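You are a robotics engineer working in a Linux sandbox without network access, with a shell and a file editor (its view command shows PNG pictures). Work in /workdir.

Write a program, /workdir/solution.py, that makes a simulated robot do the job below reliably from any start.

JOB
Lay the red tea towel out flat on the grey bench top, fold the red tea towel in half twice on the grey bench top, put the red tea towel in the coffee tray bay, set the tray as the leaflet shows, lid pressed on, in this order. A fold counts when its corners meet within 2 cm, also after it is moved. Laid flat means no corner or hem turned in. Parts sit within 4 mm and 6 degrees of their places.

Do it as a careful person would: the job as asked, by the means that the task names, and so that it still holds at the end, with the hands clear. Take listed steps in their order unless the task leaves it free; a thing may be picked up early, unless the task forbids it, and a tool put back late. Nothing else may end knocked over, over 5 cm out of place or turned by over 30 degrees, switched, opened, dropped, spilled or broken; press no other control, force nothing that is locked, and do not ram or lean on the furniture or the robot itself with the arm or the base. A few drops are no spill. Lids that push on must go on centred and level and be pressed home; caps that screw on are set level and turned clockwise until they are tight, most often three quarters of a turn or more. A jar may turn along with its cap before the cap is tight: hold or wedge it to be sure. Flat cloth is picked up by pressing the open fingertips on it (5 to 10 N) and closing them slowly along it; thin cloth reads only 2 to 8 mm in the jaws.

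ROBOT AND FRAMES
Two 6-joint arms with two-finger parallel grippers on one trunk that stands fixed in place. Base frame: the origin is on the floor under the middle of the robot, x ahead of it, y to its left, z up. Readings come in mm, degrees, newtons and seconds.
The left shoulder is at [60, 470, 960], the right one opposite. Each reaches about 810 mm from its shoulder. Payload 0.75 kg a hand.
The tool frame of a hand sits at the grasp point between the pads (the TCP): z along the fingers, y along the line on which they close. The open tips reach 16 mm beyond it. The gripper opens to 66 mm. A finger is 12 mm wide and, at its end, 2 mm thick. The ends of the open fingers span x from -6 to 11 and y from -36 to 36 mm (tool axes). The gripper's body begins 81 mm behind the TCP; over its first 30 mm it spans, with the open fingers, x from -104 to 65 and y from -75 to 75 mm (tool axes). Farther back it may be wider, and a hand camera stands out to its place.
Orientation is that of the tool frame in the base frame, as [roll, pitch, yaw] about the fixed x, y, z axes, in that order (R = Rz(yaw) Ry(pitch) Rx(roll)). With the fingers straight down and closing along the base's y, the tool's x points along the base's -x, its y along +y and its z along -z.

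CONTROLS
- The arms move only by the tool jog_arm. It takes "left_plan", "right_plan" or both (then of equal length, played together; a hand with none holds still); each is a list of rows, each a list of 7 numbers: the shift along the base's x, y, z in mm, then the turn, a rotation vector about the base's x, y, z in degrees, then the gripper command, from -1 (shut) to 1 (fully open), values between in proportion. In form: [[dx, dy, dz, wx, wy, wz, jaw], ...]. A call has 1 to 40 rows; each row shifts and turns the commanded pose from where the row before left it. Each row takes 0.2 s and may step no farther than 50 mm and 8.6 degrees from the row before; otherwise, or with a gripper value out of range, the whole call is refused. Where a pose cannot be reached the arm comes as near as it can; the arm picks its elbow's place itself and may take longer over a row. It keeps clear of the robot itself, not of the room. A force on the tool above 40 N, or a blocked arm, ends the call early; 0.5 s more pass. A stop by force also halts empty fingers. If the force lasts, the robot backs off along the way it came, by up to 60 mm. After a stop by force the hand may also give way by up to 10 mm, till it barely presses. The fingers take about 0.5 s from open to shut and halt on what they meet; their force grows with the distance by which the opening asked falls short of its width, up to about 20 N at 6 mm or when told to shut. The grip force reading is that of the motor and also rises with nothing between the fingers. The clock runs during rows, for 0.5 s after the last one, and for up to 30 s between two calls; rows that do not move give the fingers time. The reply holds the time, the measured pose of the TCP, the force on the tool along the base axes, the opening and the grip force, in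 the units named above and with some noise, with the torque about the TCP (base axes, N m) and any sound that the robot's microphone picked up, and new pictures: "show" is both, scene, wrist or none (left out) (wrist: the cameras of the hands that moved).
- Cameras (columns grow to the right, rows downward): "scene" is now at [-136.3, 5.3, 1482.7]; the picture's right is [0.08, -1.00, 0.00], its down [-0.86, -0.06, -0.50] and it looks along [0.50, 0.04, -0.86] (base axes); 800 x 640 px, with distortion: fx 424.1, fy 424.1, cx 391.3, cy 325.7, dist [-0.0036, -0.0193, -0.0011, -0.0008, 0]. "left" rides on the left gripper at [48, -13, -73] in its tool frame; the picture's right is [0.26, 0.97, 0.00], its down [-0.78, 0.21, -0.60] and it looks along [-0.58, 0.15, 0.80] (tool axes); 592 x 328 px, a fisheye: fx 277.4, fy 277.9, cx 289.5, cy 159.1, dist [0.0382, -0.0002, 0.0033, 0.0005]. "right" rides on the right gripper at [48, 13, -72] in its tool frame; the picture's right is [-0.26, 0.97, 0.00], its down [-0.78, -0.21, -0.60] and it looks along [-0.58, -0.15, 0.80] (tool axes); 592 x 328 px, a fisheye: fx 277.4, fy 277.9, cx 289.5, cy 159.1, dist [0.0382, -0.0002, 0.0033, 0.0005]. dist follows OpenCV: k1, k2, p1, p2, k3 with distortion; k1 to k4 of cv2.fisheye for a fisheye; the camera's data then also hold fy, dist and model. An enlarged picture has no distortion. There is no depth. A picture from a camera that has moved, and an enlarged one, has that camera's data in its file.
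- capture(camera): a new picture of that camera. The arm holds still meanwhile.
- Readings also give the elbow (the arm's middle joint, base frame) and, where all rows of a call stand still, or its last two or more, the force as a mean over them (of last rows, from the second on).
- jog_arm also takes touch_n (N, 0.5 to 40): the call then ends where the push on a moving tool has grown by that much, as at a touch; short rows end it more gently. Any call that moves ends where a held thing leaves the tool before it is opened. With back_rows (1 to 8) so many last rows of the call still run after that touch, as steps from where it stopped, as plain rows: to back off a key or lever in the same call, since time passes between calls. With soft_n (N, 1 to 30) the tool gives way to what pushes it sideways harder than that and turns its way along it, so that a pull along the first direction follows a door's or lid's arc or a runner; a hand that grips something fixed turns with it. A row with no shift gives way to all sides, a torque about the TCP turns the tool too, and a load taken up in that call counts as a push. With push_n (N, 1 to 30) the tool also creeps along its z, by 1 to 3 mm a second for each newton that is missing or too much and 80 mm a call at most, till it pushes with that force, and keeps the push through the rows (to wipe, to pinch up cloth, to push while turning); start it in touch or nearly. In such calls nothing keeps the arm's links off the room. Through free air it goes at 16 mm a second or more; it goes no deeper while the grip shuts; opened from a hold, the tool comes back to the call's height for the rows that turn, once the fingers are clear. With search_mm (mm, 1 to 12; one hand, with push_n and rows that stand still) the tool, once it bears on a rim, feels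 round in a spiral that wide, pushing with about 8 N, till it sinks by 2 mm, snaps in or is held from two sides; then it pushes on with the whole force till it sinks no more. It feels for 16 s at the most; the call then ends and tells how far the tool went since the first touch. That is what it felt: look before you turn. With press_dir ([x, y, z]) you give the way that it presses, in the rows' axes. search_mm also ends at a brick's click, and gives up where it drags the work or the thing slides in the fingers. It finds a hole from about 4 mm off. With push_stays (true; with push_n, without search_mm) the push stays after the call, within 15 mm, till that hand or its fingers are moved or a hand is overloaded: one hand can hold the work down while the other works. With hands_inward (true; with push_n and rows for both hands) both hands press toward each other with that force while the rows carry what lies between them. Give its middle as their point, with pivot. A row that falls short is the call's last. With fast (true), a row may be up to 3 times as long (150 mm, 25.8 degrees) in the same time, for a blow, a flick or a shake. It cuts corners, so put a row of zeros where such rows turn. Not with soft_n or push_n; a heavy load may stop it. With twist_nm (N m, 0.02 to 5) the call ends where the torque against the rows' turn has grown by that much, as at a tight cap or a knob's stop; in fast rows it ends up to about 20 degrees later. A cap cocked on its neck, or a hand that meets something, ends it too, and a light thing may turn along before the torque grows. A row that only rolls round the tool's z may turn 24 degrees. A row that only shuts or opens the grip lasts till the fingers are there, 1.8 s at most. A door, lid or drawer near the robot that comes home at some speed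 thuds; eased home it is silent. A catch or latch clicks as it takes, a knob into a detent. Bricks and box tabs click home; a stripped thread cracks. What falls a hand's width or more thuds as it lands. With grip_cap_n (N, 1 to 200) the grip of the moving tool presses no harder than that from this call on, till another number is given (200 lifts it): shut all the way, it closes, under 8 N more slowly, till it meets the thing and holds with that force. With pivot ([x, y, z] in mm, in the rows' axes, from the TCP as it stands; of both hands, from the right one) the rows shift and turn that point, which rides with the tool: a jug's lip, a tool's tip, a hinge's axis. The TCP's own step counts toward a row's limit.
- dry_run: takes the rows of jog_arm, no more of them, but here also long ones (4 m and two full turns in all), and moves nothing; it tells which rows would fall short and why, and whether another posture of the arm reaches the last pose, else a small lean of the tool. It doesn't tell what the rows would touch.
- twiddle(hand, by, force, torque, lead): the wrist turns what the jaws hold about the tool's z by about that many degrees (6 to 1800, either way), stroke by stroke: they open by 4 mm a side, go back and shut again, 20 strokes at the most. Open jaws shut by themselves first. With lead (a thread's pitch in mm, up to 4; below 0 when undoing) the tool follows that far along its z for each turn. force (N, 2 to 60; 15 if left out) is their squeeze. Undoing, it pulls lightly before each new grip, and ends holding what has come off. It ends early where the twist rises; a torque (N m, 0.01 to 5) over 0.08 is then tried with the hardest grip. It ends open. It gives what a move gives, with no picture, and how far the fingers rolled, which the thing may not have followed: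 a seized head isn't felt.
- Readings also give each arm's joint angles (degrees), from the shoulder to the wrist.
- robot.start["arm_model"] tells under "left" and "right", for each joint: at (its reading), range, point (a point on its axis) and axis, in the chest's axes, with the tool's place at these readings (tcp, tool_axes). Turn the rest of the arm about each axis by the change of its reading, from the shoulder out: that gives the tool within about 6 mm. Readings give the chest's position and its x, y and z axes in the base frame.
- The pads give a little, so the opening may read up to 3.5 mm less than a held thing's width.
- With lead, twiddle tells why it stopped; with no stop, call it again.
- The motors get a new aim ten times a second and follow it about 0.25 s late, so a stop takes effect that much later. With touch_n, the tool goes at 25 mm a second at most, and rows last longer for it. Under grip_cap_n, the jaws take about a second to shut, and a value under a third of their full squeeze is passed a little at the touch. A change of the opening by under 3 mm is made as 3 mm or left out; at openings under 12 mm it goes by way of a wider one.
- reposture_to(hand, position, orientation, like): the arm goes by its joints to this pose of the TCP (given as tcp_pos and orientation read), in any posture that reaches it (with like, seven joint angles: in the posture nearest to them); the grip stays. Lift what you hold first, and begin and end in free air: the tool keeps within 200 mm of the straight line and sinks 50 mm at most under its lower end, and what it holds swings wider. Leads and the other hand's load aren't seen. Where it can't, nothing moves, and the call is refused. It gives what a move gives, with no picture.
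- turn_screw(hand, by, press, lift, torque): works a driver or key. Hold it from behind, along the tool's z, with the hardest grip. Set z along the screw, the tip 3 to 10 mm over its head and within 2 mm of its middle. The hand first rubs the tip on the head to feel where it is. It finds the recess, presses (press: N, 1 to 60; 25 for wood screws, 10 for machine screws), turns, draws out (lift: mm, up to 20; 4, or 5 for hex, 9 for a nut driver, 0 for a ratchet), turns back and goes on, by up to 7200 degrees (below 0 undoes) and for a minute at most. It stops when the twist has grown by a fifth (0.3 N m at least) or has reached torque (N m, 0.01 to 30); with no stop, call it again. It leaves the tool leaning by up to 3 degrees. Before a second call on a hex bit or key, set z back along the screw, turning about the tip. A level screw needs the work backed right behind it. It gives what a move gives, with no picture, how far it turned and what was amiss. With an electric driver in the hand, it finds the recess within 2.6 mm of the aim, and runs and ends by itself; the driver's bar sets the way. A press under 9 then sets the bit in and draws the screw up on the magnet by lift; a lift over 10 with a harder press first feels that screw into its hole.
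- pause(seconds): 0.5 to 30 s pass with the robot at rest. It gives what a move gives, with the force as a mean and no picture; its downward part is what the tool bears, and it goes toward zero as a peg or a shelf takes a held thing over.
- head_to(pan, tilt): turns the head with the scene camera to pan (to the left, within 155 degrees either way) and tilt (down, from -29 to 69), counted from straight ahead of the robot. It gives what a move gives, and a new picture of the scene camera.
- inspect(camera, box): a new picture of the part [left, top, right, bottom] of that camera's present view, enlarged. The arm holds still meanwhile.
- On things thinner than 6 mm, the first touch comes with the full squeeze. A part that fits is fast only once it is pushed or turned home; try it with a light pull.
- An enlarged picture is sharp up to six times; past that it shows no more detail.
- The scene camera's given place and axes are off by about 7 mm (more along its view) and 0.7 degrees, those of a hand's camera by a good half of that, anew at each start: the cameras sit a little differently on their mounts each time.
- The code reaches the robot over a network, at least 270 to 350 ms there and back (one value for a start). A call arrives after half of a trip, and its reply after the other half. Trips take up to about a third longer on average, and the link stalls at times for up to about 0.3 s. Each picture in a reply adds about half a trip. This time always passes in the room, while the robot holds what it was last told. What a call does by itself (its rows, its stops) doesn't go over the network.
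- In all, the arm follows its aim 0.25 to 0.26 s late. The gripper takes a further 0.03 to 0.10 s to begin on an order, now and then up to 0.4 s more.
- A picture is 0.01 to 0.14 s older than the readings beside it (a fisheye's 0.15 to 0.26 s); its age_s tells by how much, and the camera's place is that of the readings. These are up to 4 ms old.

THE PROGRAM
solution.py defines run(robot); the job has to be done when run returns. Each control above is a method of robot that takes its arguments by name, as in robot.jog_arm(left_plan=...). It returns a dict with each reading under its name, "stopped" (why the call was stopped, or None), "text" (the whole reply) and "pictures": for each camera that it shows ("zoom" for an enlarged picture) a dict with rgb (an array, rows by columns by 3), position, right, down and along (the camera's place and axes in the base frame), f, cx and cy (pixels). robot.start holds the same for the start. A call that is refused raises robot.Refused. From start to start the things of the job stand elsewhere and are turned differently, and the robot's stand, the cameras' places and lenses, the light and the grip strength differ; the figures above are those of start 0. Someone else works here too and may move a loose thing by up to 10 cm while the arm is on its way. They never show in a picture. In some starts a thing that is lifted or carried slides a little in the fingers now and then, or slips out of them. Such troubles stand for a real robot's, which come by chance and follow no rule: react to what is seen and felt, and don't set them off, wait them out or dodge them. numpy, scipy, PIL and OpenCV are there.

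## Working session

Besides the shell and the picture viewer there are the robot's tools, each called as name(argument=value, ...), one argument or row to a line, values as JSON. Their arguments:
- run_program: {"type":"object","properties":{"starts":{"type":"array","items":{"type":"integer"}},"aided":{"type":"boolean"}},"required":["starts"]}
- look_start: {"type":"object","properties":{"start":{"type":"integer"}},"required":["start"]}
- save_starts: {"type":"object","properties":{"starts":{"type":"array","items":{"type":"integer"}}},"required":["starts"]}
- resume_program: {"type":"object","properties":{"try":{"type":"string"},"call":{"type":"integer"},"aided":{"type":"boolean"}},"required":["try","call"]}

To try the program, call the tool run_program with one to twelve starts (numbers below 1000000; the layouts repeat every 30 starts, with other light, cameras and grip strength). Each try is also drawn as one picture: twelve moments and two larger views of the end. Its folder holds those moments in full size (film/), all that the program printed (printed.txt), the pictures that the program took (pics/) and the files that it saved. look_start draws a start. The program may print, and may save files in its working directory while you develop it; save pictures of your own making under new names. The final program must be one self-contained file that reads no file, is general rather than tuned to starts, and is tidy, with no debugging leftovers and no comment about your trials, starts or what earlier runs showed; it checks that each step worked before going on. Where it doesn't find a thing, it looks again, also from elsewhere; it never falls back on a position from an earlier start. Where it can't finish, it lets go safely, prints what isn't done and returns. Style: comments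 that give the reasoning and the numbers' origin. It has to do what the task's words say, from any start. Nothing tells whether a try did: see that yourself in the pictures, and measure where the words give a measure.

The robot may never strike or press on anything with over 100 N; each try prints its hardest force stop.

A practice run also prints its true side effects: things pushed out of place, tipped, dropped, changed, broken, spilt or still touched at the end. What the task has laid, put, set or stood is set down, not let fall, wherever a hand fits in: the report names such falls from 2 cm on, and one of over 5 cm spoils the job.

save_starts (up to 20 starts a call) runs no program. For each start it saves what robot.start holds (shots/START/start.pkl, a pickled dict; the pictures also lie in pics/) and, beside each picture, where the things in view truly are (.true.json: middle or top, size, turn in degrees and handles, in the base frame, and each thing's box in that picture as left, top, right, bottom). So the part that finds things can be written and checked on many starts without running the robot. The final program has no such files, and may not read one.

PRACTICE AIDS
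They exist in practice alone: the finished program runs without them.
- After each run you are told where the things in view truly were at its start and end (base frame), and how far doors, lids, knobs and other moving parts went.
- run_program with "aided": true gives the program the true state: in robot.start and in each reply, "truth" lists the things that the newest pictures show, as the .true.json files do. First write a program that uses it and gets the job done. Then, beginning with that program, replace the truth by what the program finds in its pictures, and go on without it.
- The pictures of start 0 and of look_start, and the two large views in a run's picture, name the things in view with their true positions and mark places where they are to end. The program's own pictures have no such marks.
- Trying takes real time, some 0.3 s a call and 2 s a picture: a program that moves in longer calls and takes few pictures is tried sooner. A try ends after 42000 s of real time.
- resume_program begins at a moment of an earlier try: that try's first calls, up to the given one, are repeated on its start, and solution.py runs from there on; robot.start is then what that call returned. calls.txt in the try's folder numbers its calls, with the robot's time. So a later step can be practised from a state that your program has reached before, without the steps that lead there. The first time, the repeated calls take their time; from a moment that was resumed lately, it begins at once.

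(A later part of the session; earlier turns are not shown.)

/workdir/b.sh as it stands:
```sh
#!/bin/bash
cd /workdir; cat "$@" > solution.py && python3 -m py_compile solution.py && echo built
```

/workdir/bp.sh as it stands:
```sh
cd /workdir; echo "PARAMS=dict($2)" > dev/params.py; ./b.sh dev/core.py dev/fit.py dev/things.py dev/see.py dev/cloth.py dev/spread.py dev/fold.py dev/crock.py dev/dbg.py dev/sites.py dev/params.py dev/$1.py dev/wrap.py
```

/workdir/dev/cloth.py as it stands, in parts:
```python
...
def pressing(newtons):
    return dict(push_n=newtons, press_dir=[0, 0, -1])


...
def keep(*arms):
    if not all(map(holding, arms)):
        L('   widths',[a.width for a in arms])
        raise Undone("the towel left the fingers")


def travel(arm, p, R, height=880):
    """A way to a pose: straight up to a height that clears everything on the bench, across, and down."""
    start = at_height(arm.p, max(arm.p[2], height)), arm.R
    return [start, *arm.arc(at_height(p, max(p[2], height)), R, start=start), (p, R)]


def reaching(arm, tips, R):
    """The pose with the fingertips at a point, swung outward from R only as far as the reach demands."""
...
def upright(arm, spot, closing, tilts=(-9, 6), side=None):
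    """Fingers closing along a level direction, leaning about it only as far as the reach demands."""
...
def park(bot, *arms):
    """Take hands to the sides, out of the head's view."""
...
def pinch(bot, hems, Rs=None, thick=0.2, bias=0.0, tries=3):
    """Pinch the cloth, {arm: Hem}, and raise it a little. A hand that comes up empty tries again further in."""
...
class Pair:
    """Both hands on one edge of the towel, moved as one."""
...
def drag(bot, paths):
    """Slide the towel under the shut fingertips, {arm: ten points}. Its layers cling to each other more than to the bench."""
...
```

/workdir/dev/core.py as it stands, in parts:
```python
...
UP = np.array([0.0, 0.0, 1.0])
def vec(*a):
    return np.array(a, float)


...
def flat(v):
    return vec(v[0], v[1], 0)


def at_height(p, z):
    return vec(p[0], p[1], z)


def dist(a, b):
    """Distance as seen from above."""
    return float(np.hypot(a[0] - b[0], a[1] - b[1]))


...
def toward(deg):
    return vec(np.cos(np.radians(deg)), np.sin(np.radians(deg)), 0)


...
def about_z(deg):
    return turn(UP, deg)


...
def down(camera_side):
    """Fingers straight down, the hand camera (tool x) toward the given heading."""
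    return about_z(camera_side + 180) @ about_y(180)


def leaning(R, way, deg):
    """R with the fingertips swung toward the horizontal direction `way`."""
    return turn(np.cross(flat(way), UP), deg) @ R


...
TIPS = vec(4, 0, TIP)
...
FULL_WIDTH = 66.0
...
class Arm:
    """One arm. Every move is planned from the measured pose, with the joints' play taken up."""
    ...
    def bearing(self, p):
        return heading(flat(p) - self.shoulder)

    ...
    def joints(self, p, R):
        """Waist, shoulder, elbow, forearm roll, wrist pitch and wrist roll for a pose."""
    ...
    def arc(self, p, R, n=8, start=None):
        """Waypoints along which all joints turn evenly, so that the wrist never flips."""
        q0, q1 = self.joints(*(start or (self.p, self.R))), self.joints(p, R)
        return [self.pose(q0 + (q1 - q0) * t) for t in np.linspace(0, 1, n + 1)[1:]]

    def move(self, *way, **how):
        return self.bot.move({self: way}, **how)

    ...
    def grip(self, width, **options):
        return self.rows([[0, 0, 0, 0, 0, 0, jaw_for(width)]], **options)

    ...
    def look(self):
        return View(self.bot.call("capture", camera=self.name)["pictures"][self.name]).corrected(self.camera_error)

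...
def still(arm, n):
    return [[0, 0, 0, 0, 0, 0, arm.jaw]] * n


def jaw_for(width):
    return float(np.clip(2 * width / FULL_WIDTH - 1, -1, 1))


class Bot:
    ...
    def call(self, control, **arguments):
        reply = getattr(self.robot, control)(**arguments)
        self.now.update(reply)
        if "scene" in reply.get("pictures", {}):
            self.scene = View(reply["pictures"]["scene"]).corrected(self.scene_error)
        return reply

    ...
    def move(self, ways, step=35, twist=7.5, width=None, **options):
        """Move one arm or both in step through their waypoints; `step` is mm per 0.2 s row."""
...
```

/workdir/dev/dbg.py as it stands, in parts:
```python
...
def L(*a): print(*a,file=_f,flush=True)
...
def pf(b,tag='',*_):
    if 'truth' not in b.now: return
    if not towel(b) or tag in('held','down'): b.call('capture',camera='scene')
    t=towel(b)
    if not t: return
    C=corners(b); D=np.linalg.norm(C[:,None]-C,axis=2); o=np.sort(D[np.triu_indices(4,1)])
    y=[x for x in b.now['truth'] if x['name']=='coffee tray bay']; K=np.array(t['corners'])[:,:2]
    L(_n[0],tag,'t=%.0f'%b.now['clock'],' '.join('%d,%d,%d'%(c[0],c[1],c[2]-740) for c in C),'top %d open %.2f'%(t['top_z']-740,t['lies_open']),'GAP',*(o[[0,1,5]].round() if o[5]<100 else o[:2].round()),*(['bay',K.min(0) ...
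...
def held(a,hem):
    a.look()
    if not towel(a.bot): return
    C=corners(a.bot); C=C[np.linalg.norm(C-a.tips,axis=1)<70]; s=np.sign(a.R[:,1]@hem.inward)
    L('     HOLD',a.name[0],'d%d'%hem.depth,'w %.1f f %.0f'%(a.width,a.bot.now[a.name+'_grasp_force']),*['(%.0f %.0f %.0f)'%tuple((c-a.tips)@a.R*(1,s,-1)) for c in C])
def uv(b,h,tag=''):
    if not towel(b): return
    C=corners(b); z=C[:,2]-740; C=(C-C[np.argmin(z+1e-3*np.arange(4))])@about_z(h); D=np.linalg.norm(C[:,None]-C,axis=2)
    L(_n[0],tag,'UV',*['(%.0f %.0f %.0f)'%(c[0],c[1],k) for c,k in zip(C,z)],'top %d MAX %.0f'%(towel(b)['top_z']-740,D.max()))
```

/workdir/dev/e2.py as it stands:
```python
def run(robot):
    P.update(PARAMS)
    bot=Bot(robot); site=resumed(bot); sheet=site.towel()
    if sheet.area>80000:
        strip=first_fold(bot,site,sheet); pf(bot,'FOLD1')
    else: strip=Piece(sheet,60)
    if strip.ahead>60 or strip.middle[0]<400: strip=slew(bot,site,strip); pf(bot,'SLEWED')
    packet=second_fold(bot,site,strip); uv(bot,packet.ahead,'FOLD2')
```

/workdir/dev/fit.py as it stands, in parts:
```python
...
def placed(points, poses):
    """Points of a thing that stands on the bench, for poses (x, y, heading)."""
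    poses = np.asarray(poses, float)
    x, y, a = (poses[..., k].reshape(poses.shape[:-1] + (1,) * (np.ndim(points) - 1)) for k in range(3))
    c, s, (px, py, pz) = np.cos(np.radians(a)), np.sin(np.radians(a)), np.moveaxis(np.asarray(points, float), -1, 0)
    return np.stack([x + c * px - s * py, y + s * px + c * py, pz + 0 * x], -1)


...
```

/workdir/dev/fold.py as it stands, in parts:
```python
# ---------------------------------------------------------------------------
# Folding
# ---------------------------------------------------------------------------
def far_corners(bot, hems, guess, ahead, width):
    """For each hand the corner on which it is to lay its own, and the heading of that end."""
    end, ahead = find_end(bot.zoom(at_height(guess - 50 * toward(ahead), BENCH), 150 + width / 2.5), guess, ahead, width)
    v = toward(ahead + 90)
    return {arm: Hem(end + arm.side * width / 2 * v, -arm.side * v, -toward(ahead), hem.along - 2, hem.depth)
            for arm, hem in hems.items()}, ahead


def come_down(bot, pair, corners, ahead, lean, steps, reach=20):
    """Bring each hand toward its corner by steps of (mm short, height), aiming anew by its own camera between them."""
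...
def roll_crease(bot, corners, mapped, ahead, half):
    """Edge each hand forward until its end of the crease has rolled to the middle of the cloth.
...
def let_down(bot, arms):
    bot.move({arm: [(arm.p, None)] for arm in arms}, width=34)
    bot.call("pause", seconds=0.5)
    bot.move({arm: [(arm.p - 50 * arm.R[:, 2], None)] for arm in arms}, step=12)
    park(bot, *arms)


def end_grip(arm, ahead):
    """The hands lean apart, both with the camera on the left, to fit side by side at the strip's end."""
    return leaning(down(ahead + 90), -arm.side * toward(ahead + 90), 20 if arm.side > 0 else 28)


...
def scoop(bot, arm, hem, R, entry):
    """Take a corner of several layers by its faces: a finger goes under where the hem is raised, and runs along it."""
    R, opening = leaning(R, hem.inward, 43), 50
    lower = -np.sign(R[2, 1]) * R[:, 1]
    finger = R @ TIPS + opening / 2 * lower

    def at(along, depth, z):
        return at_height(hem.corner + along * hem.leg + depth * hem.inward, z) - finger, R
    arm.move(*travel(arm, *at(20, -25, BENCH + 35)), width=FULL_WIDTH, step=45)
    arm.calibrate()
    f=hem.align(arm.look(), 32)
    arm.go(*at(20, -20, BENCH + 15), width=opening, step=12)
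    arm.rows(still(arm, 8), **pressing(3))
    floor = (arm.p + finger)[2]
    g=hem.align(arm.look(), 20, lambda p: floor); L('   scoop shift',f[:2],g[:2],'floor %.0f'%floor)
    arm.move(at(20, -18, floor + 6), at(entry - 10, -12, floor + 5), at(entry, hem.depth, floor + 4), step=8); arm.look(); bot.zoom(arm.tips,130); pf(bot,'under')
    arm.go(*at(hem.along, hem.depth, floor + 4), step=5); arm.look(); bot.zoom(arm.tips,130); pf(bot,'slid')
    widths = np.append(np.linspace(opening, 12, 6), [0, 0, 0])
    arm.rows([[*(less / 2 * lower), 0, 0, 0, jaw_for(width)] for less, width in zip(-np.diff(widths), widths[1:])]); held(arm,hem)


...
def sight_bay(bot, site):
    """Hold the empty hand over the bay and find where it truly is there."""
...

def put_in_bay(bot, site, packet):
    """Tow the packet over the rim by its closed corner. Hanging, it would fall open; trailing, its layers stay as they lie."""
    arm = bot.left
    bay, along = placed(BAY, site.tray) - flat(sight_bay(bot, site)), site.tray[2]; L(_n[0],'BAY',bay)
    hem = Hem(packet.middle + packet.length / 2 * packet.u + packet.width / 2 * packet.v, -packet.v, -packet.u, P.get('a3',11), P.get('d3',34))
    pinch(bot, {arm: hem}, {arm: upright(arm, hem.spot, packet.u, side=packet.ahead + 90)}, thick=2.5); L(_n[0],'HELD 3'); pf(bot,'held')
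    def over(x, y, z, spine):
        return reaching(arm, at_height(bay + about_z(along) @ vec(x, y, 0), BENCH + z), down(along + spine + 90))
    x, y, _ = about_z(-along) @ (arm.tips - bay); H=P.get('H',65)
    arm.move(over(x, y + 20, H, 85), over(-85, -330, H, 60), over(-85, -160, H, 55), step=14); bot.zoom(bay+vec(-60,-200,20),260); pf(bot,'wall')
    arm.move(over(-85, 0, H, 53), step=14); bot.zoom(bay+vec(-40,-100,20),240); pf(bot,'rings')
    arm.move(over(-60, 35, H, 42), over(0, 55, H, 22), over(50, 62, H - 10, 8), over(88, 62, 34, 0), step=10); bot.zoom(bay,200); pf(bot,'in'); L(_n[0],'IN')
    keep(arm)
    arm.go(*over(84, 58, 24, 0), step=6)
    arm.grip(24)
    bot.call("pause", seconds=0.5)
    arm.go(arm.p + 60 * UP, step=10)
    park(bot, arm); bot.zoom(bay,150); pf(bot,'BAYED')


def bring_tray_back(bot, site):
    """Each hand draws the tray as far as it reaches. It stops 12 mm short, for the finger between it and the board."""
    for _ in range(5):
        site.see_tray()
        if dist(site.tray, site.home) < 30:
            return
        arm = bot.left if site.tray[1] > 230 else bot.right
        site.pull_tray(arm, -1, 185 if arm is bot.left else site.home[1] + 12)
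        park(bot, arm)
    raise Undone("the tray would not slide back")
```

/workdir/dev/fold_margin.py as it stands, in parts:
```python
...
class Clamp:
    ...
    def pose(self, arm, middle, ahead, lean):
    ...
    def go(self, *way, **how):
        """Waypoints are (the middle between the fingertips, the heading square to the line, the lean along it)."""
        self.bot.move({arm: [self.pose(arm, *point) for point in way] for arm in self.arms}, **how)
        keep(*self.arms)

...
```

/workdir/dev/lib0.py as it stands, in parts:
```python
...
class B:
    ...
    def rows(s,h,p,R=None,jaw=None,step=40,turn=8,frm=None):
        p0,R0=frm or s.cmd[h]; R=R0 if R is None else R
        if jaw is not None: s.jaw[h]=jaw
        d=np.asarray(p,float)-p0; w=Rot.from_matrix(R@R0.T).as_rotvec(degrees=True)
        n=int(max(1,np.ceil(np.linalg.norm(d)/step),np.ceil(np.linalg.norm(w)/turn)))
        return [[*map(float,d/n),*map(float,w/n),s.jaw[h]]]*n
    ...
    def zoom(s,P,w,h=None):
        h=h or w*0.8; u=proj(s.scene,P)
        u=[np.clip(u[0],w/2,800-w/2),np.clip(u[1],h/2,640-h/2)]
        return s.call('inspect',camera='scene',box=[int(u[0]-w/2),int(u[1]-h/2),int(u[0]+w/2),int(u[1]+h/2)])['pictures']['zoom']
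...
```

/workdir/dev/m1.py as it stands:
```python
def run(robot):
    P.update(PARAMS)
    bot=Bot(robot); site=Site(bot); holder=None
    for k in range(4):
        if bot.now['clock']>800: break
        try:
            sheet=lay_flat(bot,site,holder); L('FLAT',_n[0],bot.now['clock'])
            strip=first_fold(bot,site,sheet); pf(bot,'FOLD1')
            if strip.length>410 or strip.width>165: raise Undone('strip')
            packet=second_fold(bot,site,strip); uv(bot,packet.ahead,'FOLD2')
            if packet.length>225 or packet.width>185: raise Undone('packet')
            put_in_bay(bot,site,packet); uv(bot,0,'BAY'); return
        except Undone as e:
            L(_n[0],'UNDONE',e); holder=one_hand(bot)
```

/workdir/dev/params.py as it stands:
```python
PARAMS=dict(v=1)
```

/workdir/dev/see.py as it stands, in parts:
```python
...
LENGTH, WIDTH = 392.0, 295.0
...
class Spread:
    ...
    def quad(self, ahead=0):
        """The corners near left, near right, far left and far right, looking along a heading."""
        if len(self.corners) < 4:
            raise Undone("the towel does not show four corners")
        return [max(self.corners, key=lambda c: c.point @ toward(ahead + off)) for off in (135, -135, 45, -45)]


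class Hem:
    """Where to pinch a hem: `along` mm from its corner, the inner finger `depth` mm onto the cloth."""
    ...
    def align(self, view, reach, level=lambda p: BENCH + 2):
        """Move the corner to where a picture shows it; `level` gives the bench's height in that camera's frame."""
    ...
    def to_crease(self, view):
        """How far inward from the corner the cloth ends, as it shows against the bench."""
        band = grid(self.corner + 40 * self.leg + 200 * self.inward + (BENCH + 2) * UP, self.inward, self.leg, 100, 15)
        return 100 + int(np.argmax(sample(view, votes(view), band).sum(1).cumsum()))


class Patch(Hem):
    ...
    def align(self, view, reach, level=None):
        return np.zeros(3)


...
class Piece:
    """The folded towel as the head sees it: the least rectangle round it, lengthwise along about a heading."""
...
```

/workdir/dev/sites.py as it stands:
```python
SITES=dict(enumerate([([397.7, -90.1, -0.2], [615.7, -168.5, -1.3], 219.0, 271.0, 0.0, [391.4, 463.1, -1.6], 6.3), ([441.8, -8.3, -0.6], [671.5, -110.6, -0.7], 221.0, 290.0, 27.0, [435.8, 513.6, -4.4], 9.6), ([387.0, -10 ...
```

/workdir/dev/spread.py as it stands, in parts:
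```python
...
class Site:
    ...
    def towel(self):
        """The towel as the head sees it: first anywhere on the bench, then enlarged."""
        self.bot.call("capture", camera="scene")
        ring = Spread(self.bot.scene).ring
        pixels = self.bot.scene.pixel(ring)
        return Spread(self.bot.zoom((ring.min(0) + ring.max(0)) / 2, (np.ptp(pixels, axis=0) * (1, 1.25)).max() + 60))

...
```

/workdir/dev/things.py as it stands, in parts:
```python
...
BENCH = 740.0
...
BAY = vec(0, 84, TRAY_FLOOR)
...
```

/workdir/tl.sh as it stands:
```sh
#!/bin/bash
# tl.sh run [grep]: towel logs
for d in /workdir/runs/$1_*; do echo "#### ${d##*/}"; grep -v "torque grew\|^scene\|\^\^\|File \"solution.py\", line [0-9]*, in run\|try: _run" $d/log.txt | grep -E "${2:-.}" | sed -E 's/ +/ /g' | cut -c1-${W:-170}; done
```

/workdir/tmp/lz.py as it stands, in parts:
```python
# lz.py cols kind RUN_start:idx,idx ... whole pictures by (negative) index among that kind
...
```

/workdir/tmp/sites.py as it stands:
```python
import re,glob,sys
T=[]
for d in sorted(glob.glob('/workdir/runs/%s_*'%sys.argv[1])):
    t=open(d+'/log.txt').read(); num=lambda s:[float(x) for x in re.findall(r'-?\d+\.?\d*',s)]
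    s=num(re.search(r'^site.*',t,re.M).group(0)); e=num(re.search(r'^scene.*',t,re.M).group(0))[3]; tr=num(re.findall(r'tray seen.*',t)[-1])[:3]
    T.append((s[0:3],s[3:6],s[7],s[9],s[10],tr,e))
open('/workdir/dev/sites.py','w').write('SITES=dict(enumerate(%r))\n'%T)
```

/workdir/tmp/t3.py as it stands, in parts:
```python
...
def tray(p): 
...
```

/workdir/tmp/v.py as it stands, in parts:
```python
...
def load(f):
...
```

resume_program(
  try="runs/152_start32",
  call=245,
  aided=true,
)

```text
start 32: the program ran to its end; ended at 584 s after 52 calls; force stops 0; side effects: none; picture: runs/159_start32/film.png
truly, at the start (base frame, mm): red tea towel middle [332.0, 327.0, 761.0], its own corners [[353.0, 397.0, 743.0], [428.0, 305.0, 763.0], [341.0, 194.0, 741.0], [248.0, 415.0, 741.0]], 26% lying open; grey bench top top [575.0, 10.0, 740.0], turned -90.0 degrees; coffee tray bay top [395.0, -17.0, 745.0], turned -90.0 degrees; espresso cup middle [280.0, -345.0, 777.0], turned -94.0 degrees; espresso cup middle [364.0, -351.0, 777.0], turned -94.0 degrees; espresso cup middle [275.0, -429.0, 777.0], turned -94.0 degrees; espresso cup middle [345.0, -438.0, 777.0], turned 4.0 degrees; sugar pot middle [448.0, -356.0, 779.0], turned -94.0 degrees; milk flask middle [535.0, -395.0, 786.0], turned 73.0 degrees; sugar pot lid middle [455.0, -427.0, 762.0], turned 178.0 degrees; coffee tray middle [395.0, -100.0, 755.0], turned -90.0 degrees; crockery board middle [397.0, -395.0, 744.0], turned -94.0 degrees; leaflet middle [705.0, -180.0, 873.0], turned -90.0 degrees
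truly, at the end (base frame, mm): red tea towel middle [498.0, 117.0, 742.0], its own corners [[691.0, 196.0, 741.0], [394.0, -64.0, 741.0], [392.0, -62.0, 743.0], [688.0, 192.0, 742.0]], 51% lying open; grey bench top top [575.0, 10.0, 740.0], turned -90.0 degrees; coffee tray bay top [396.0, 535.0, 745.0], turned -91.0 degrees; espresso cup middle [280.0, -345.0, 777.0], turned -94.0 degrees; espresso cup middle [364.0, -351.0, 777.0], turned -94.0 degrees; espresso cup middle [275.0, -429.0, 777.0], turned -94.0 degrees; espresso cup middle [345.0, -438.0, 777.0], turned 4.0 degrees; sugar pot middle [448.0, -356.0, 779.0], turned -94.0 degrees; milk flask middle [535.0, -395.0, 786.0], turned 73.0 degrees; sugar pot lid middle [455.0, -427.0, 762.0], turned 178.0 degrees; coffee tray middle [394.0, 452.0, 755.0], turned -91.0 degrees; crockery board middle [397.0, -395.0, 744.0], turned -94.0 degrees
```

```bash
cd /workdir && ./tl.sh 159; python3 tmp/lz.py 4 159:z:4,6,7,8,9 159:r:2,3,4,6,-1 159:l:3
```

```text
#### 159_start32
 piece [378.7 -26.5] 34 396 x 149 fill 0.946
 place [350. 0. 40.] 34
 piece [497.1 129.8] 41 403 x 149 fill 0.979
13 SLEWED t=510 691,196,1 396,-69,1 393,-66,3 688,192,2 top 12 open 0.52 GAP 5.0 5.0
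 l shift [ -3.3 -17.5] [-3.3 3.8] level 1.3 z 746
22 CLOSE
 HOLD l d26 w 0.0 f 25
 l shift [ 5.3 -4.6] [-3.9 4.5] level 1.5 z 746
36 CLOSE
 HOLD l d30 w 0.0 f 25
 l shift [14.9 10.3] [-7.9 -1.6] level 0.6 z 746
49 CLOSE
 HOLD l d34 w 0.0 f 25
Traceback (most recent call last):
 File "solution.py", line 1444, in second_fold
 pinch(bot, {left: hems[left]}, {left: end_grip(left, was)}, thick=2); L(_n[0],'HELD K'); pf(bot,'held')
 File "solution.py", line 990, in pinch
 raise Undone("the cloth could not be pinched")
<run_path>.Undone: the cloth could not be pinched
```

View /workdir/tmp/m.png

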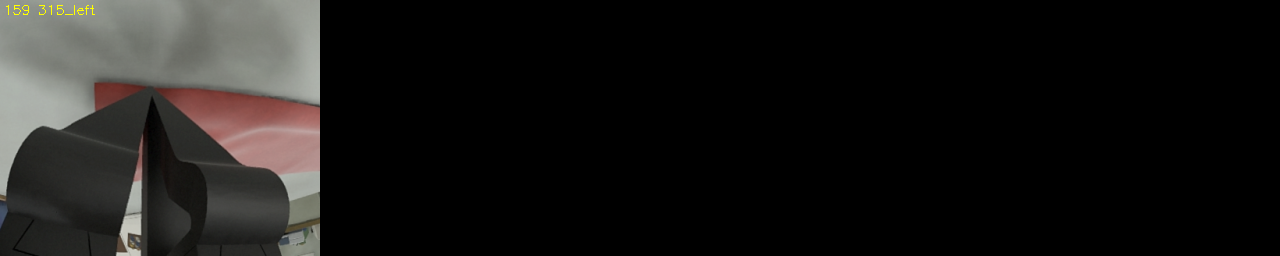

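```bash
cd /workdir && python3 tmp/lz.py 3 159:l:1,2,3,5,6,9; ls runs/159*/pics | tr '\n' ' '
```

```text
289_zoom.json 289_zoom.png 290_scene.json 290_scene.png 291_scene.json 291_scene.png 292_zoom.json 292_zoom.png 302_scene.json 302_scene.png 303_zoom.json 303_zoom.png 305_left.json 305_left.png 306_left.json 306_left.png 311_left.json 311_left.png 315_left.json 315_left.png 318_left.json 318_left.png 319_left.json 319_left.png 324_left.json 324_left.png 330_left.json 330_left.png 332_left.json 332_left.png 333_left.json 333_left.png 339_left.json 339_left.png 344_left.json 344_left.png 
```

View /workdir/tmp/m.png

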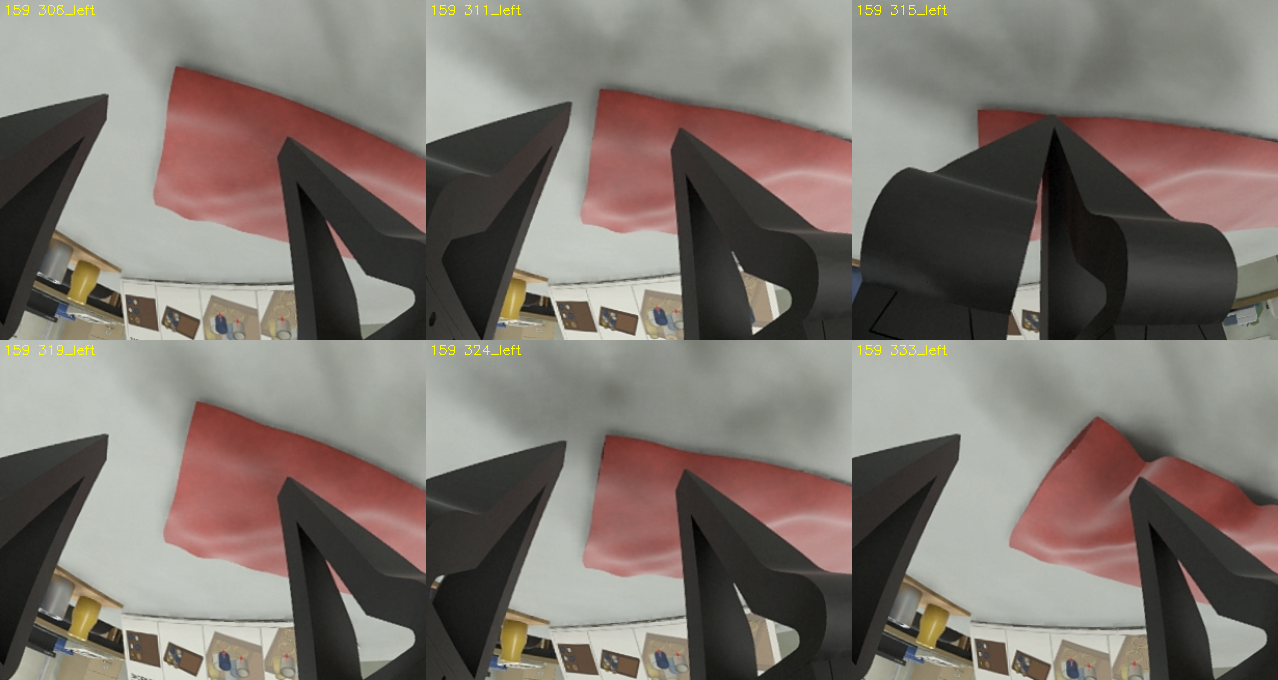

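```bash
cd /workdir && python3 - <<'E'
s=open('dev/fold.py').read()
s=s.replace("leaning(R, hem.inward, 43), 50","leaning(R, hem.inward, 45), 64").replace("arm.move(at(20, -18, floor + 6), at(entry - 10, -12, floor + 5), at(entry, hem.depth, floor + 4), step=8)","arm.move(at(25, -25, floor + 25), at(entry - 4, -20, floor + 25), at(entry - 2, -8, floor + 3), at(entry, hem.depth, floor + 2), step=8)")
open('dev/fold.py','w').write(s)
E
./bp.sh e2 "al=12,dl=27,up=25,**{'in':48}"
```

```text
built
```

resume_program(
  try="runs/152_start32",
  call=245,
  aided=true,
)

```text
start 32: the program ran to its end; ended at 624 s after 75 calls; force stops 0; side effects: none; picture: runs/160_start32/film.png
truly, at the start (base frame, mm): red tea towel middle [332.0, 327.0, 761.0], its own corners [[353.0, 397.0, 743.0], [428.0, 305.0, 763.0], [341.0, 194.0, 741.0], [248.0, 415.0, 741.0]], 26% lying open; grey bench top top [575.0, 10.0, 740.0], turned -90.0 degrees; coffee tray bay top [395.0, -17.0, 745.0], turned -90.0 degrees; espresso cup middle [280.0, -345.0, 777.0], turned -94.0 degrees; espresso cup middle [364.0, -351.0, 777.0], turned -94.0 degrees; espresso cup middle [275.0, -429.0, 777.0], turned -94.0 degrees; espresso cup middle [345.0, -438.0, 777.0], turned 4.0 degrees; sugar pot middle [448.0, -356.0, 779.0], turned -94.0 degrees; milk flask middle [535.0, -395.0, 786.0], turned 73.0 degrees; sugar pot lid middle [455.0, -427.0, 762.0], turned 178.0 degrees; coffee tray middle [395.0, -100.0, 755.0], turned -90.0 degrees; crockery board middle [397.0, -395.0, 744.0], turned -94.0 degrees; leaflet middle [705.0, -180.0, 873.0], turned -90.0 degrees
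truly, at the end (base frame, mm): red tea towel middle [404.0, 11.0, 745.0], its own corners [[510.0, 4.0, 741.0], [528.0, 2.0, 744.0], [531.0, 16.0, 741.0], [507.0, 1.0, 742.0]], 28% lying open; grey bench top top [575.0, 10.0, 740.0], turned -90.0 degrees; coffee tray bay top [396.0, 535.0, 745.0], turned -91.0 degrees; espresso cup middle [280.0, -345.0, 777.0], turned -94.0 degrees; espresso cup middle [364.0, -351.0, 777.0], turned -94.0 degrees; espresso cup middle [275.0, -429.0, 777.0], turned -94.0 degrees; espresso cup middle [345.0, -438.0, 777.0], turned 4.0 degrees; sugar pot middle [448.0, -356.0, 779.0], turned -94.0 degrees; milk flask middle [535.0, -395.0, 786.0], turned 73.0 degrees; sugar pot lid middle [455.0, -427.0, 762.0], turned 178.0 degrees; coffee tray middle [394.0, 452.0, 755.0], turned -91.0 degrees; crockery board middle [397.0, -395.0, 744.0], turned -94.0 degrees
```

```bash
cd /workdir && ./tl.sh 160; python3 tmp/lz.py 4 160:z:4,6,7,8,9 160:r:2,3,4,6,-1 160:l:3
```

```text
#### 160_start32
 piece [378.7 -26.5] 34 396 x 149 fill 0.946
 place [350. 0. 40.] 34
 piece [496.4 131.3] 42 403 x 149 fill 0.984
13 SLEWED t=510 689,200,1 398,-69,1 395,-66,3 686,196,2 top 12 open 0.53 GAP 5.0 5.0
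 l shift [ -3. -17.5] [-4.1 3. ] level 2.0 z 747
22 CLOSE
 STOP 24 stopped in row 5 (left hand): the held thing left the tool; the commanded pose is now the measured o
 HOLD l d27 w 0.0 f 25
 l shift [9.2 0.2] [-5.6 0.3] level 1.4 z 746
35 CLOSE
 HOLD l d31 w 2.0 f 32
38 HELD K
39 held t=560 689,200,1 395,-65,1 393,-63,3 686,196,2 top 25 open 0.50 GAP 3.0 5.0
 scoop shift [-15.8 -4.8] [-3.4 2.3] floor 736
48 under t=578 689,200,1 395,-65,1 393,-63,3 686,196,2 top 28 open 0.50 GAP 3.0 5.0
51 slid t=584 689,200,1 400,-65,13 398,-62,16 686,196,2 top 29 open 0.50 GAP 5.0 5.0
 HOLD r d22 w 2.3 f 32 (-29 10 34) (-25 13 34)
53 HELD 2
 HOLD r d22 w 2.3 f 32 (-16 1 37) (-14 3 37)
 end 0.39 [470.7 74.7] 34 guess off [ 5.4 31.4]
 aim [ 1.7 -13.3] [-14.3 -14.5]
 aim [-0.8 -0.6] [ 1.1 -5.3]
 lean [-20. -19.7] [19.1 35.7]
68 low t=612 510,4,1 483,-30,46 481,-24,50 507,1,2 top 53 open 0.25 GAP 4.0 7.0 63.0
ahead 34.0 [407.5 93.7 765.9] [463.8 0.4 765.7]
 piece [408.7 25.7] 34 205 x 160 fill 0.948
75 FOLD2 UV (0 0 1) (14 -12 4) (24 -2 1) (-4 -1 2) top 19 MAX 28
```

View /workdir/tmp/m.png

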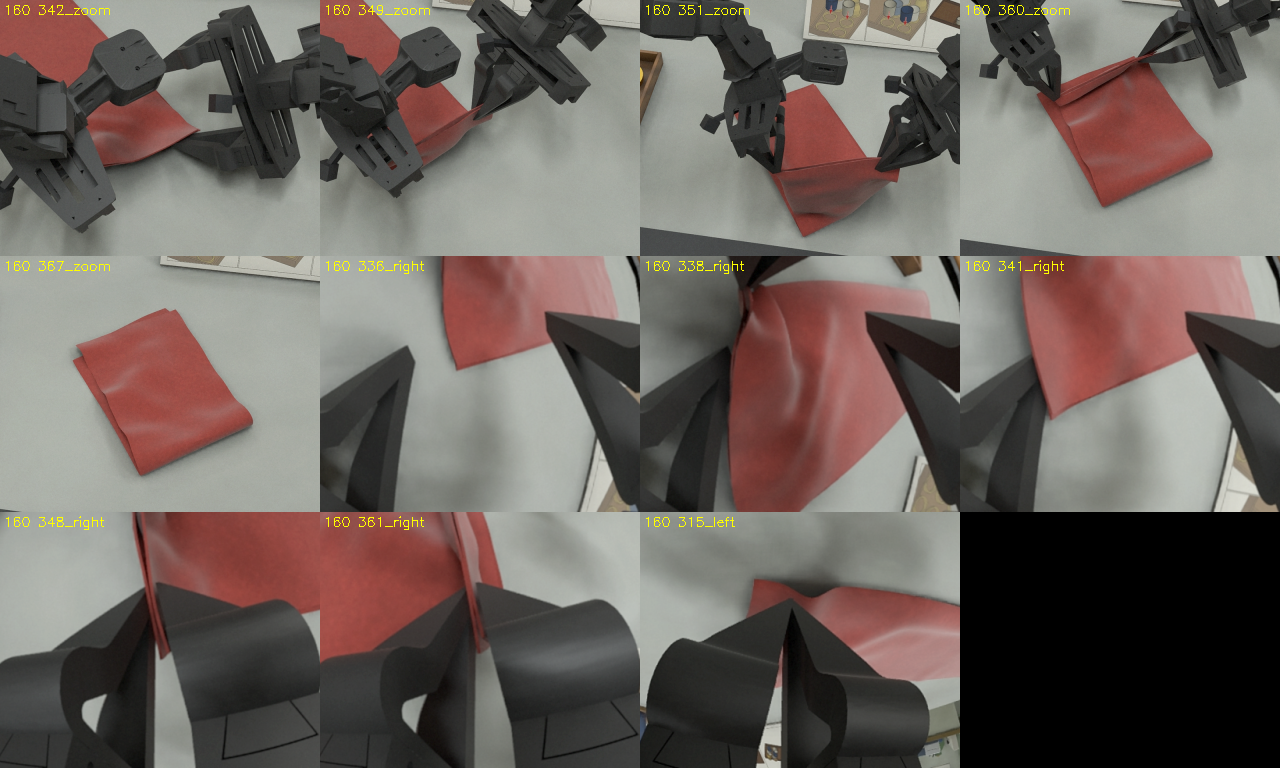

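```bash
cd /workdir && python3 - <<'E'
s=open('dev/fold.py').read()
a=s.index("    arm.move(at(25, -25, floor + 25)"); b=s.index("# ---------------------------------------------------------------------------\n# Into the bay")
new='''    arm.move(at(25, -25, floor + 25), at(entry - 4, -20, floor + 25), at(entry - 2, -10, floor + 2), step=8)
    arm.go(*at(entry, hem.depth, floor + 2), step=6, **pressing(2)); arm.look(); pf(bot,'under')
    arm.move(at(entry - 10, hem.depth + 2, floor + 5), at(hem.along, hem.depth, floor + 4), step=5); h=copy.deepcopy(hem); h.align(arm.look(),20,lambda p: floor+10); d=arm.p+finger-h.corner; L('   in jaws %.0f %.0f'%(d@hem.leg,d@hem.inward),'moved',((h.corner-hem.corner)@np.array([hem.leg,hem.inward]).T)); pf(bot,'slid')
    widths = np.append(np.linspace(opening, 12, 6), [0, 0, 0])
    arm.rows([[*(less / 2 * lower), 0, 0, 0, jaw_for(width)] for less, width in zip(-np.diff(widths), widths[1:])])


def second_fold(bot, site, strip):
    """Turn the strip's near end over onto its far one. Lifting it also draws the far one within reach."""
    arms, ahead, u = (bot.left, bot.right), strip.ahead, strip.u
    left, right = arms
    hems = {arm: Hem(corner.point, -arm.side * strip.v, u, along, depth)
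            for arm, corner, (along, depth) in zip(arms, strip.spread.quad(ahead), ((P.get('al',14), P.get('dl',27)), (20, 21)))}
    hems[left].rise = P.get('up',25)
    pinch(bot, {left: hems[left]}, {left: end_grip(left, ahead)}, thick=2); L(_n[0],'HELD K')
    scoop(bot, right, hems[right], end_grip(right, ahead), strip.width - 50); L(_n[0],'HELD 2')
    start = flat(left.tips + right.tips) / 2
    pair = Pair(bot, (left.tips - right.tips) @ strip.v - 3, {arm: end_grip(arm, 0) for arm in arms}); L('   span %.0f'%pair.span)
    bot.move({arm: arm.arc(*pair.pose(arm, at_height(start + arm.side * pair.span / 2 * strip.v, BENCH + 55), ahead, 0))
              for arm in arms}, step=10, twist=5); held(right,hems[right])
    # The crease is to lie as near as the head still sees it, and as far right as the hand keeps off the crockery.
    crease = vec(max(300, site.edge + 65), max(site.home[1] - 80, start[1] - 90, -110), BENCH)
    pair.go((crease - 15 * u + 110 * UP, ahead, -7), (crease - 66 * u + 175 * UP, ahead, -13), (crease - 30 * u + 150 * UP, ahead, -18), step=12)
    corners, ahead = far_corners(bot, hems, crease + LENGTH / 2 * u, ahead, strip.width)
    for corner in corners.values():
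        corner.along, corner.depth = corner.along + 5, 24
    end, u = sum(corner.grasp for corner in corners.values()) / 2, toward(ahead)
    mapped = dict(zip(corners, copy.deepcopy(list(corners.values()))))
    pair.go(*[(at_height(end - short * u, BENCH + height), ahead, -22) for short, height in ((175, 135), (135, 95))], step=11)
    come_down(bot, pair, corners, ahead, -22, [(100, 70), (80, 60)], 35)
    roll_crease(bot, corners, mapped, ahead, LENGTH / 2 + 2)
    for corner in corners.values(): corner.depth=24
    come_down(bot, pair, corners, ahead, -22, [(28, 55), (16, 40), (6, 25)]); bot.zoom(at_height(end-80*u,750),170); pf(bot,'low'); L('ahead',ahead,bot.left.tips,bot.right.tips); right.look()
    let_down(bot, arms)
    return Piece(site.towel(), ahead)


'''
open('dev/fold.py','w').write(s[:a]+new+s[b:])
E
./bp.sh e2 "v=1"
```

```text
built
```

resume_program(
  try="runs/152_start32",
  call=245,
  aided=true,
)

```text
start 32: the program ran to its end; ended at 617 s after 76 calls; force stops 0; side effects: none; picture: runs/161_start32/film.png
truly, at the start (base frame, mm): red tea towel middle [332.0, 327.0, 761.0], its own corners [[353.0, 397.0, 743.0], [428.0, 305.0, 763.0], [341.0, 194.0, 741.0], [248.0, 415.0, 741.0]], 26% lying open; grey bench top top [575.0, 10.0, 740.0], turned -90.0 degrees; coffee tray bay top [395.0, -17.0, 745.0], turned -90.0 degrees; espresso cup middle [280.0, -345.0, 777.0], turned -94.0 degrees; espresso cup middle [364.0, -351.0, 777.0], turned -94.0 degrees; espresso cup middle [275.0, -429.0, 777.0], turned -94.0 degrees; espresso cup middle [345.0, -438.0, 777.0], turned 4.0 degrees; sugar pot middle [448.0, -356.0, 779.0], turned -94.0 degrees; milk flask middle [535.0, -395.0, 786.0], turned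 73.0 degrees; sugar pot lid middle [455.0, -427.0, 762.0], turned 178.0 degrees; coffee tray middle [395.0, -100.0, 755.0], turned -90.0 degrees; crockery board middle [397.0, -395.0, 744.0], turned -94.0 degrees; leaflet middle [705.0, -180.0, 873.0], turned -90.0 degrees
truly, at the end (base frame, mm): red tea towel middle [404.0, -12.0, 745.0], its own corners [[515.0, 0.0, 741.0], [513.0, 16.0, 747.0], [527.0, 16.0, 741.0], [512.0, -4.0, 742.0]], 27% lying open; grey bench top top [575.0, 10.0, 740.0], turned -90.0 degrees; coffee tray bay top [396.0, 535.0, 745.0], turned -91.0 degrees; espresso cup middle [280.0, -345.0, 777.0], turned -94.0 degrees; espresso cup middle [364.0, -351.0, 777.0], turned -94.0 degrees; espresso cup middle [275.0, -429.0, 777.0], turned -94.0 degrees; espresso cup middle [345.0, -438.0, 777.0], turned 4.0 degrees; sugar pot middle [448.0, -356.0, 779.0], turned -94.0 degrees; milk flask middle [535.0, -395.0, 786.0], turned 73.0 degrees; sugar pot lid middle [455.0, -427.0, 762.0], turned 178.0 degrees; coffee tray middle [394.0, 452.0, 755.0], turned -91.0 degrees; crockery board middle [397.0, -395.0, 744.0], turned -94.0 degrees
```

```bash
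cd /workdir && ./tl.sh 161; python3 tmp/lz.py 4 161:z:3,4,-3,-2,-1 161:r:3,4,-1
```

```text
#### 161_start32
 piece [378.7 -26.5] 34 396 x 149 fill 0.946
 place [350. 0. 40.] 34
 piece [496. 130.1] 42 403 x 149 fill 0.981
13 SLEWED t=510 690,199,1 398,-69,1 393,-66,3 687,194,2 top 12 open 0.52 GAP 6.0 6.0
 l shift [ -3.1 -16.1] [-3.4 2.3] level 2.1 z 747
24 CLOSE
 HOLD l d27 w 2.3 f 14
27 HELD K
 scoop shift [-23.6 -3.5] [-2.6 4.4] floor 736
36 under t=557 683,199,1 381,-59,1 381,-62,7 680,193,2 top 39 open 0.49 GAP 7.0 7.0
 in jaws 21 17 moved [-2. 4.]
38 slid t=562 683,199,1 385,-57,17 387,-61,20 680,193,2 top 40 open 0.49 GAP 5.0 7.0
39 HELD 2
 span 91
 HOLD r d21 w 2.3 f 32 (6 1 33) (2 3 38)
 end 0.53 [466.8 65.2] 46 guess off [20. 19.6]
 aim [ 0.3 -12.7] [-20.7 -21.8]
 lean [-20.1 -19.5] [27.2 26.9]
49 | l s79 z61 B204 | r s79 z61 B212 T [355. 228. 228. 349.] [ 1. 88. 91. 2.]
51 | l s74 z61 B203 | r s78 z63 B213 T [355. 230. 230. 349.] [ 1. 91. 93. 2.]
53 | l s68 z61 B201 | r s70 z68 B210 T [355. 236. 237. 349.] [ 1. 95. 97. 2.]
55 | r s63 z68 B208 T [355. 242. 243. 349.] [ 1. 95. 97. 2.]
57 | r s57 z68 B205 T [355. 248. 249. 349.] [ 1. 95. 97. 2.]
59 | r s51 z67 B203 T [355. 255. 256. 349.] [ 1. 94. 95. 2.]
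61 | r s44 z67 B200 T [355. 261. 262. 349.] [ 1. 94. 96. 2.]
 aim [ 0.7 -0.7] [7.6 5.2]
 aim [-0.7 -0.7] [0.7 0.7]
 lean [-20.4 -19.8] [17.5 26.9]
69 low t=605 515,0,1 476,-21,55 480,-23,57 512,-5,2 top 59 open 0.25 GAP 5.0 6.0 70.0
ahead 46.5 [404. 67.8 765.5] [471.4 -7.3 765.3]
 piece [410.3 2.9] 45 206 x 157 fill 0.928
76 FOLD2 UV (0 0 1) (10 13 7) (20 3 1) (-5 -1 2) top 26 MAX 25
```

View /workdir/tmp/m.png

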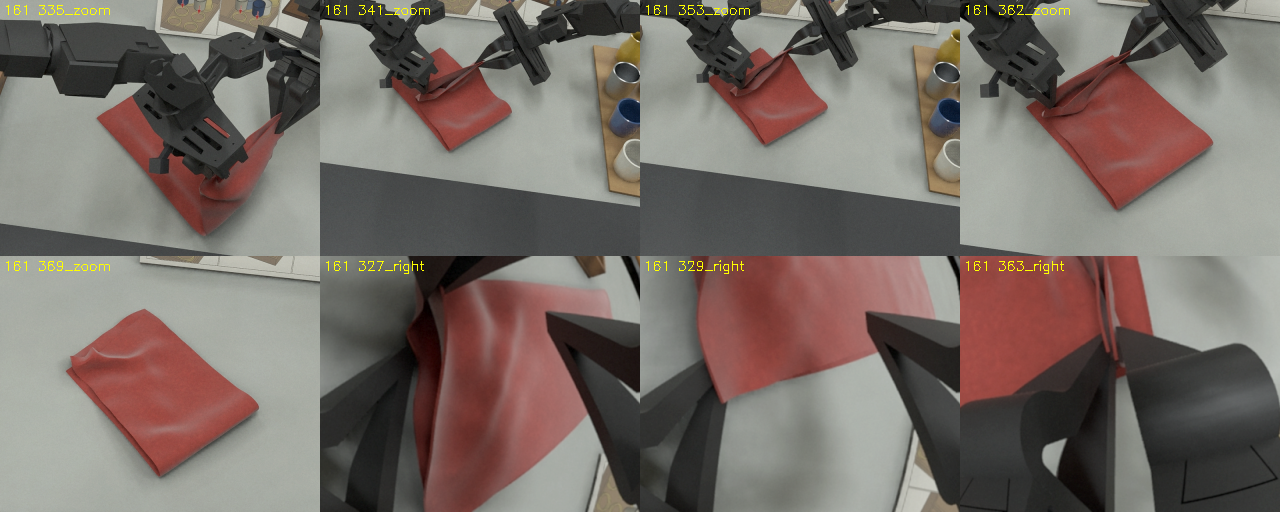

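```bash
cd /workdir && python3 - <<'E'
s=open('dev/fold.py').read()
s=s.replace("vec(max(300, site.edge + 65), max(site.home[1] - 80, start[1] - 90, -110), BENCH)","vec(max(300, site.edge + 70), max(site.home[1] - 120, -125), BENCH)")
a=s.index("    roll_crease(bot, corners, mapped, ahead, LENGTH / 2 + 2)"); b=s.index("    let_down(bot, arms)\n    return Piece(site.towel(), ahead)")
s=s[:a]+'''    def note():
        view=bot.zoom(at_height(end-100*u,750),190); L(_n[0],*[' | %s s%.0f z%.0f B%d'%(a.name[0],(corners[a].grasp-a.tips)@u,a.tips[2]-740,mapped[a].to_crease(view)) for a in arms]); uv(bot,ahead,'  ')
    for a in arms: corners[a].align(a.look(),20)
    come_down(bot, pair, corners, ahead, -22, [(62, 58), (48, 55)]); note()
    come_down(bot, pair, corners, ahead, -22, [(36, 40), (24, 25)]); note(); right.look()
'''+s[b:]
a=s.index("def put_in_bay"); b=s.index("def bring_tray_back")
s=s[:a]+'''def shove(bot, arm, start, end, degrees):
    """Slide and turn a small piece under the spread fingertips of one hand."""
    side = arm.bearing((start + end) / 2) + 180 - degrees / 2

    def pose(t, z):
        spot = start + t * (end - start)
        R = upright(arm, spot, toward(side + t * degrees + 90), [0], side + t * degrees)
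        return at_height(spot, z) - R @ TIPS, R
    arm.move(*travel(arm, *pose(0, BENCH + 45)), width=FULL_WIDTH, step=45)
    arm.go(*pose(0, BENCH + 18), step=10)
    arm.rows(still(arm, 8), **pressing(P.get('sp',5)))
    for t in (0, 0.5):
        arm.move(*[pose(t + k / 8, arm.tips[2]) for k in range(1, 5)], step=4, twist=3, **pressing(P.get('sp',5)))
    arm.go(arm.p + 45 * UP, step=12)
    park(bot, arm)


def put_in_bay(bot, site, packet):
    """Tow the packet over the rim by its closed corner. Hanging, it would fall open; trailing, its layers stay as they lie."""
    arm = bot.left
    shove(bot, arm, packet.middle, placed(vec(60, -330, 0), site.tray) * (1, 1, 0), -38 - packet.ahead)
    packet = Piece(site.towel(), -30); uv(bot,packet.ahead,'SHOVED')
    bay, along = placed(BAY, site.tray) - flat(sight_bay(bot, site)), site.tray[2]; L(_n[0],'BAY',bay)
    hem = Hem(packet.middle - packet.length / 2 * packet.u + packet.width / 2 * packet.v, -packet.v, packet.u, P.get('a3',12), P.get('d3',34))
    pinch(bot, {arm: hem}, {arm: upright(arm, hem.spot, packet.u, side=packet.ahead + 90)}, thick=2.5); L(_n[0],'HELD 3'); pf(bot,'held')
    def over(x, y, z, spine):
        return reaching(arm, at_height(bay + about_z(along) @ vec(x, y, 0), BENCH + z), down(along + spine + 90))
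    x, y, _ = about_z(-along) @ (arm.tips - bay); H=P.get('H',65)
    arm.move(over(x, y + 20, H, packet.ahead), over(45, -160, H, -48), step=14); bot.zoom(bay+vec(40,-200,20),260); pf(bot,'wall')
    arm.move(over(40, -20, H, -48), step=14); bot.zoom(bay+vec(30,-100,20),240); pf(bot,'rings')
    arm.move(over(25, 25, H, -38), over(-15, 50, H, -22), over(-55, 62, H - 10, -8), over(-88, 62, 34, 0), step=10); bot.zoom(bay,200); pf(bot,'in'); L(_n[0],'IN')
    keep(arm)
    arm.go(*over(-84, 58, 24, 0), step=6)
    arm.grip(24)
    bot.call("pause", seconds=0.5)
    arm.go(arm.p + 60 * UP, step=10)
    park(bot, arm); bot.zoom(bay,150); pf(bot,'BAYED')


'''+s[b:]
open('dev/fold.py','w').write(s)
open('dev/e2.py','a').write("    put_in_bay(bot,site,packet); uv(bot,0,'BAY')\n")
E
cat > tmp/k.py <<'E'
exec(open('/workdir/dev/core.py').read())
BENCH=740
class Undone(Exception): pass
exec(open('/workdir/dev/cloth.py').read())
np.set_printoptions(precision=0,suppress=True,linewidth=170)
class B: now={'left_gripper_width':66,'right_gripper_width':66}
l,r=Arm(B,'left'),Arm(B,'right')
for start,end in (((385,-25),(455,130)),((370,-45),(455,50)),((430,-40),(555,210))):
  start,end=vec(*start,0),vec(*end,0); deg=-90
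  side=l.bearing((start+end)/2)+180-deg/2
  for t in (0,.5,1):
    spot=start+t*(end-start)
    try: R=upright(l,spot,toward(side+t*deg+90),[0],side+t*deg); print(spot,dist(spot,l.shoulder),np.degrees(np.arccos(-R[2,2])),l.joints(at_height(spot,740)-R@TIPS,R))
    except Undone: print('no')
for tips in ((310,600),(310,520),(400,700),(440,450),(440,200)):
  tips=vec(*tips,770); print(tips,[l.joints(tips-down(s)@TIPS,down(s)) for s in (90,42)])
E
python3 tmp/k.py
```

```text
[385. -25.   0.] 592.1570737566174 3.000000000177134 [-57.  65.  39.   2.  74. -54.]
[420.  52.   0.] 551.2769267799987 0.0 [-49.  56.  58.  -0.  66.   0.]
[455. 130.   0.] 521.1765535785354 0.0 [-41.  49.  72.  -0.  59.  53.]
[370. -45.   0.] 601.1031525453847 6.000000000174072 [-60.  66.  38.   5.  72. -54.]
[412.   2.   0.] 585.5019214315184 0.0 [-53.  66.  38.  -0.  76.   0.]
[455.  50.   0.] 576.5630928181234 0.0 [-47.  62.  46.  -0.  72.  51.]
[430. -40.   0.] 630.0793600809345 30.000000000150038 [-63.  66.  44.  31.  61. -79.]
[492.  85.   0.] 579.0347571605697 0.0 [-42.  63.  43.  -0.  74.   0.]
[555. 210.   0.] 559.128786595718 8.537736462515939e-07 [-28.  57.  56.  -0.  67.  59.]
[310. 600. 770.] [array([ 27.,  12., 136.,  -0.,  32., 117.]), array([ 27.,  12., 136.,  -0.,  32., 165.])]
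[310. 520. 770.] [array([ 10.,   9., 141.,  -0.,  30., 100.]), array([ 11.,   9., 142.,  -0.,  29., 149.])]
[400. 700. 770.] [array([ 34.,  28., 106.,  -0.,  45., 124.]), array([ 34.,  28., 107.,  -0.,  45., 172.])]
[440. 450. 770.] [array([ -4.,  25., 113.,  -0.,  42.,  86.]), array([ -3.,  24., 114.,  -0.,  42., 135.])]
[440. 200. 770.] [array([-36.,  37.,  90.,  -0.,  53.,  54.]), array([-36.,  36.,  91.,  -0.,  53., 102.])]
```

```bash
cd /workdir && python3 - <<'E'
s=open('dev/fold.py').read()
a=s.index("def shove"); b=s.index("def put_in_bay")
s=s[:a]+s[b:]
s=s.replace('''    shove(bot, arm, packet.middle, placed(vec(60, -330, 0), site.tray) * (1, 1, 0), -38 - packet.ahead)
    packet = Piece(site.towel(), -30)''','''    start = packet.middle - (packet.length / 2 - 35) * packet.u + (packet.width / 2 - 32) * packet.v
    goal = flat(placed(vec(70, -265, 0), site.tray))
    bend = vec(start[0], 0.65 * start[1] + 0.35 * goal[1], 0)
    drag(bot, {arm: [*np.linspace(start, bend, 4)[:3], *np.linspace(bend, goal - vec(10, 50, 0), 6), goal]})
    packet = Piece(site.towel(), -60)''')
s=s.replace("over(45, -160, H, -48), step=14)","over(85, -160, H, -55), step=14)").replace("over(40, -20, H, -48)","over(85, 0, H, -53)").replace("over(25, 25, H, -38), over(-15, 50, H, -22), over(-55, 62, H - 10, -8)","over(60, 35, H, -42), over(0, 55, H, -22), over(-50, 62, H - 10, -8)")
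open('dev/fold.py','w').write(s)
E
./bp.sh e2 "v=1"
```

```text
built
```

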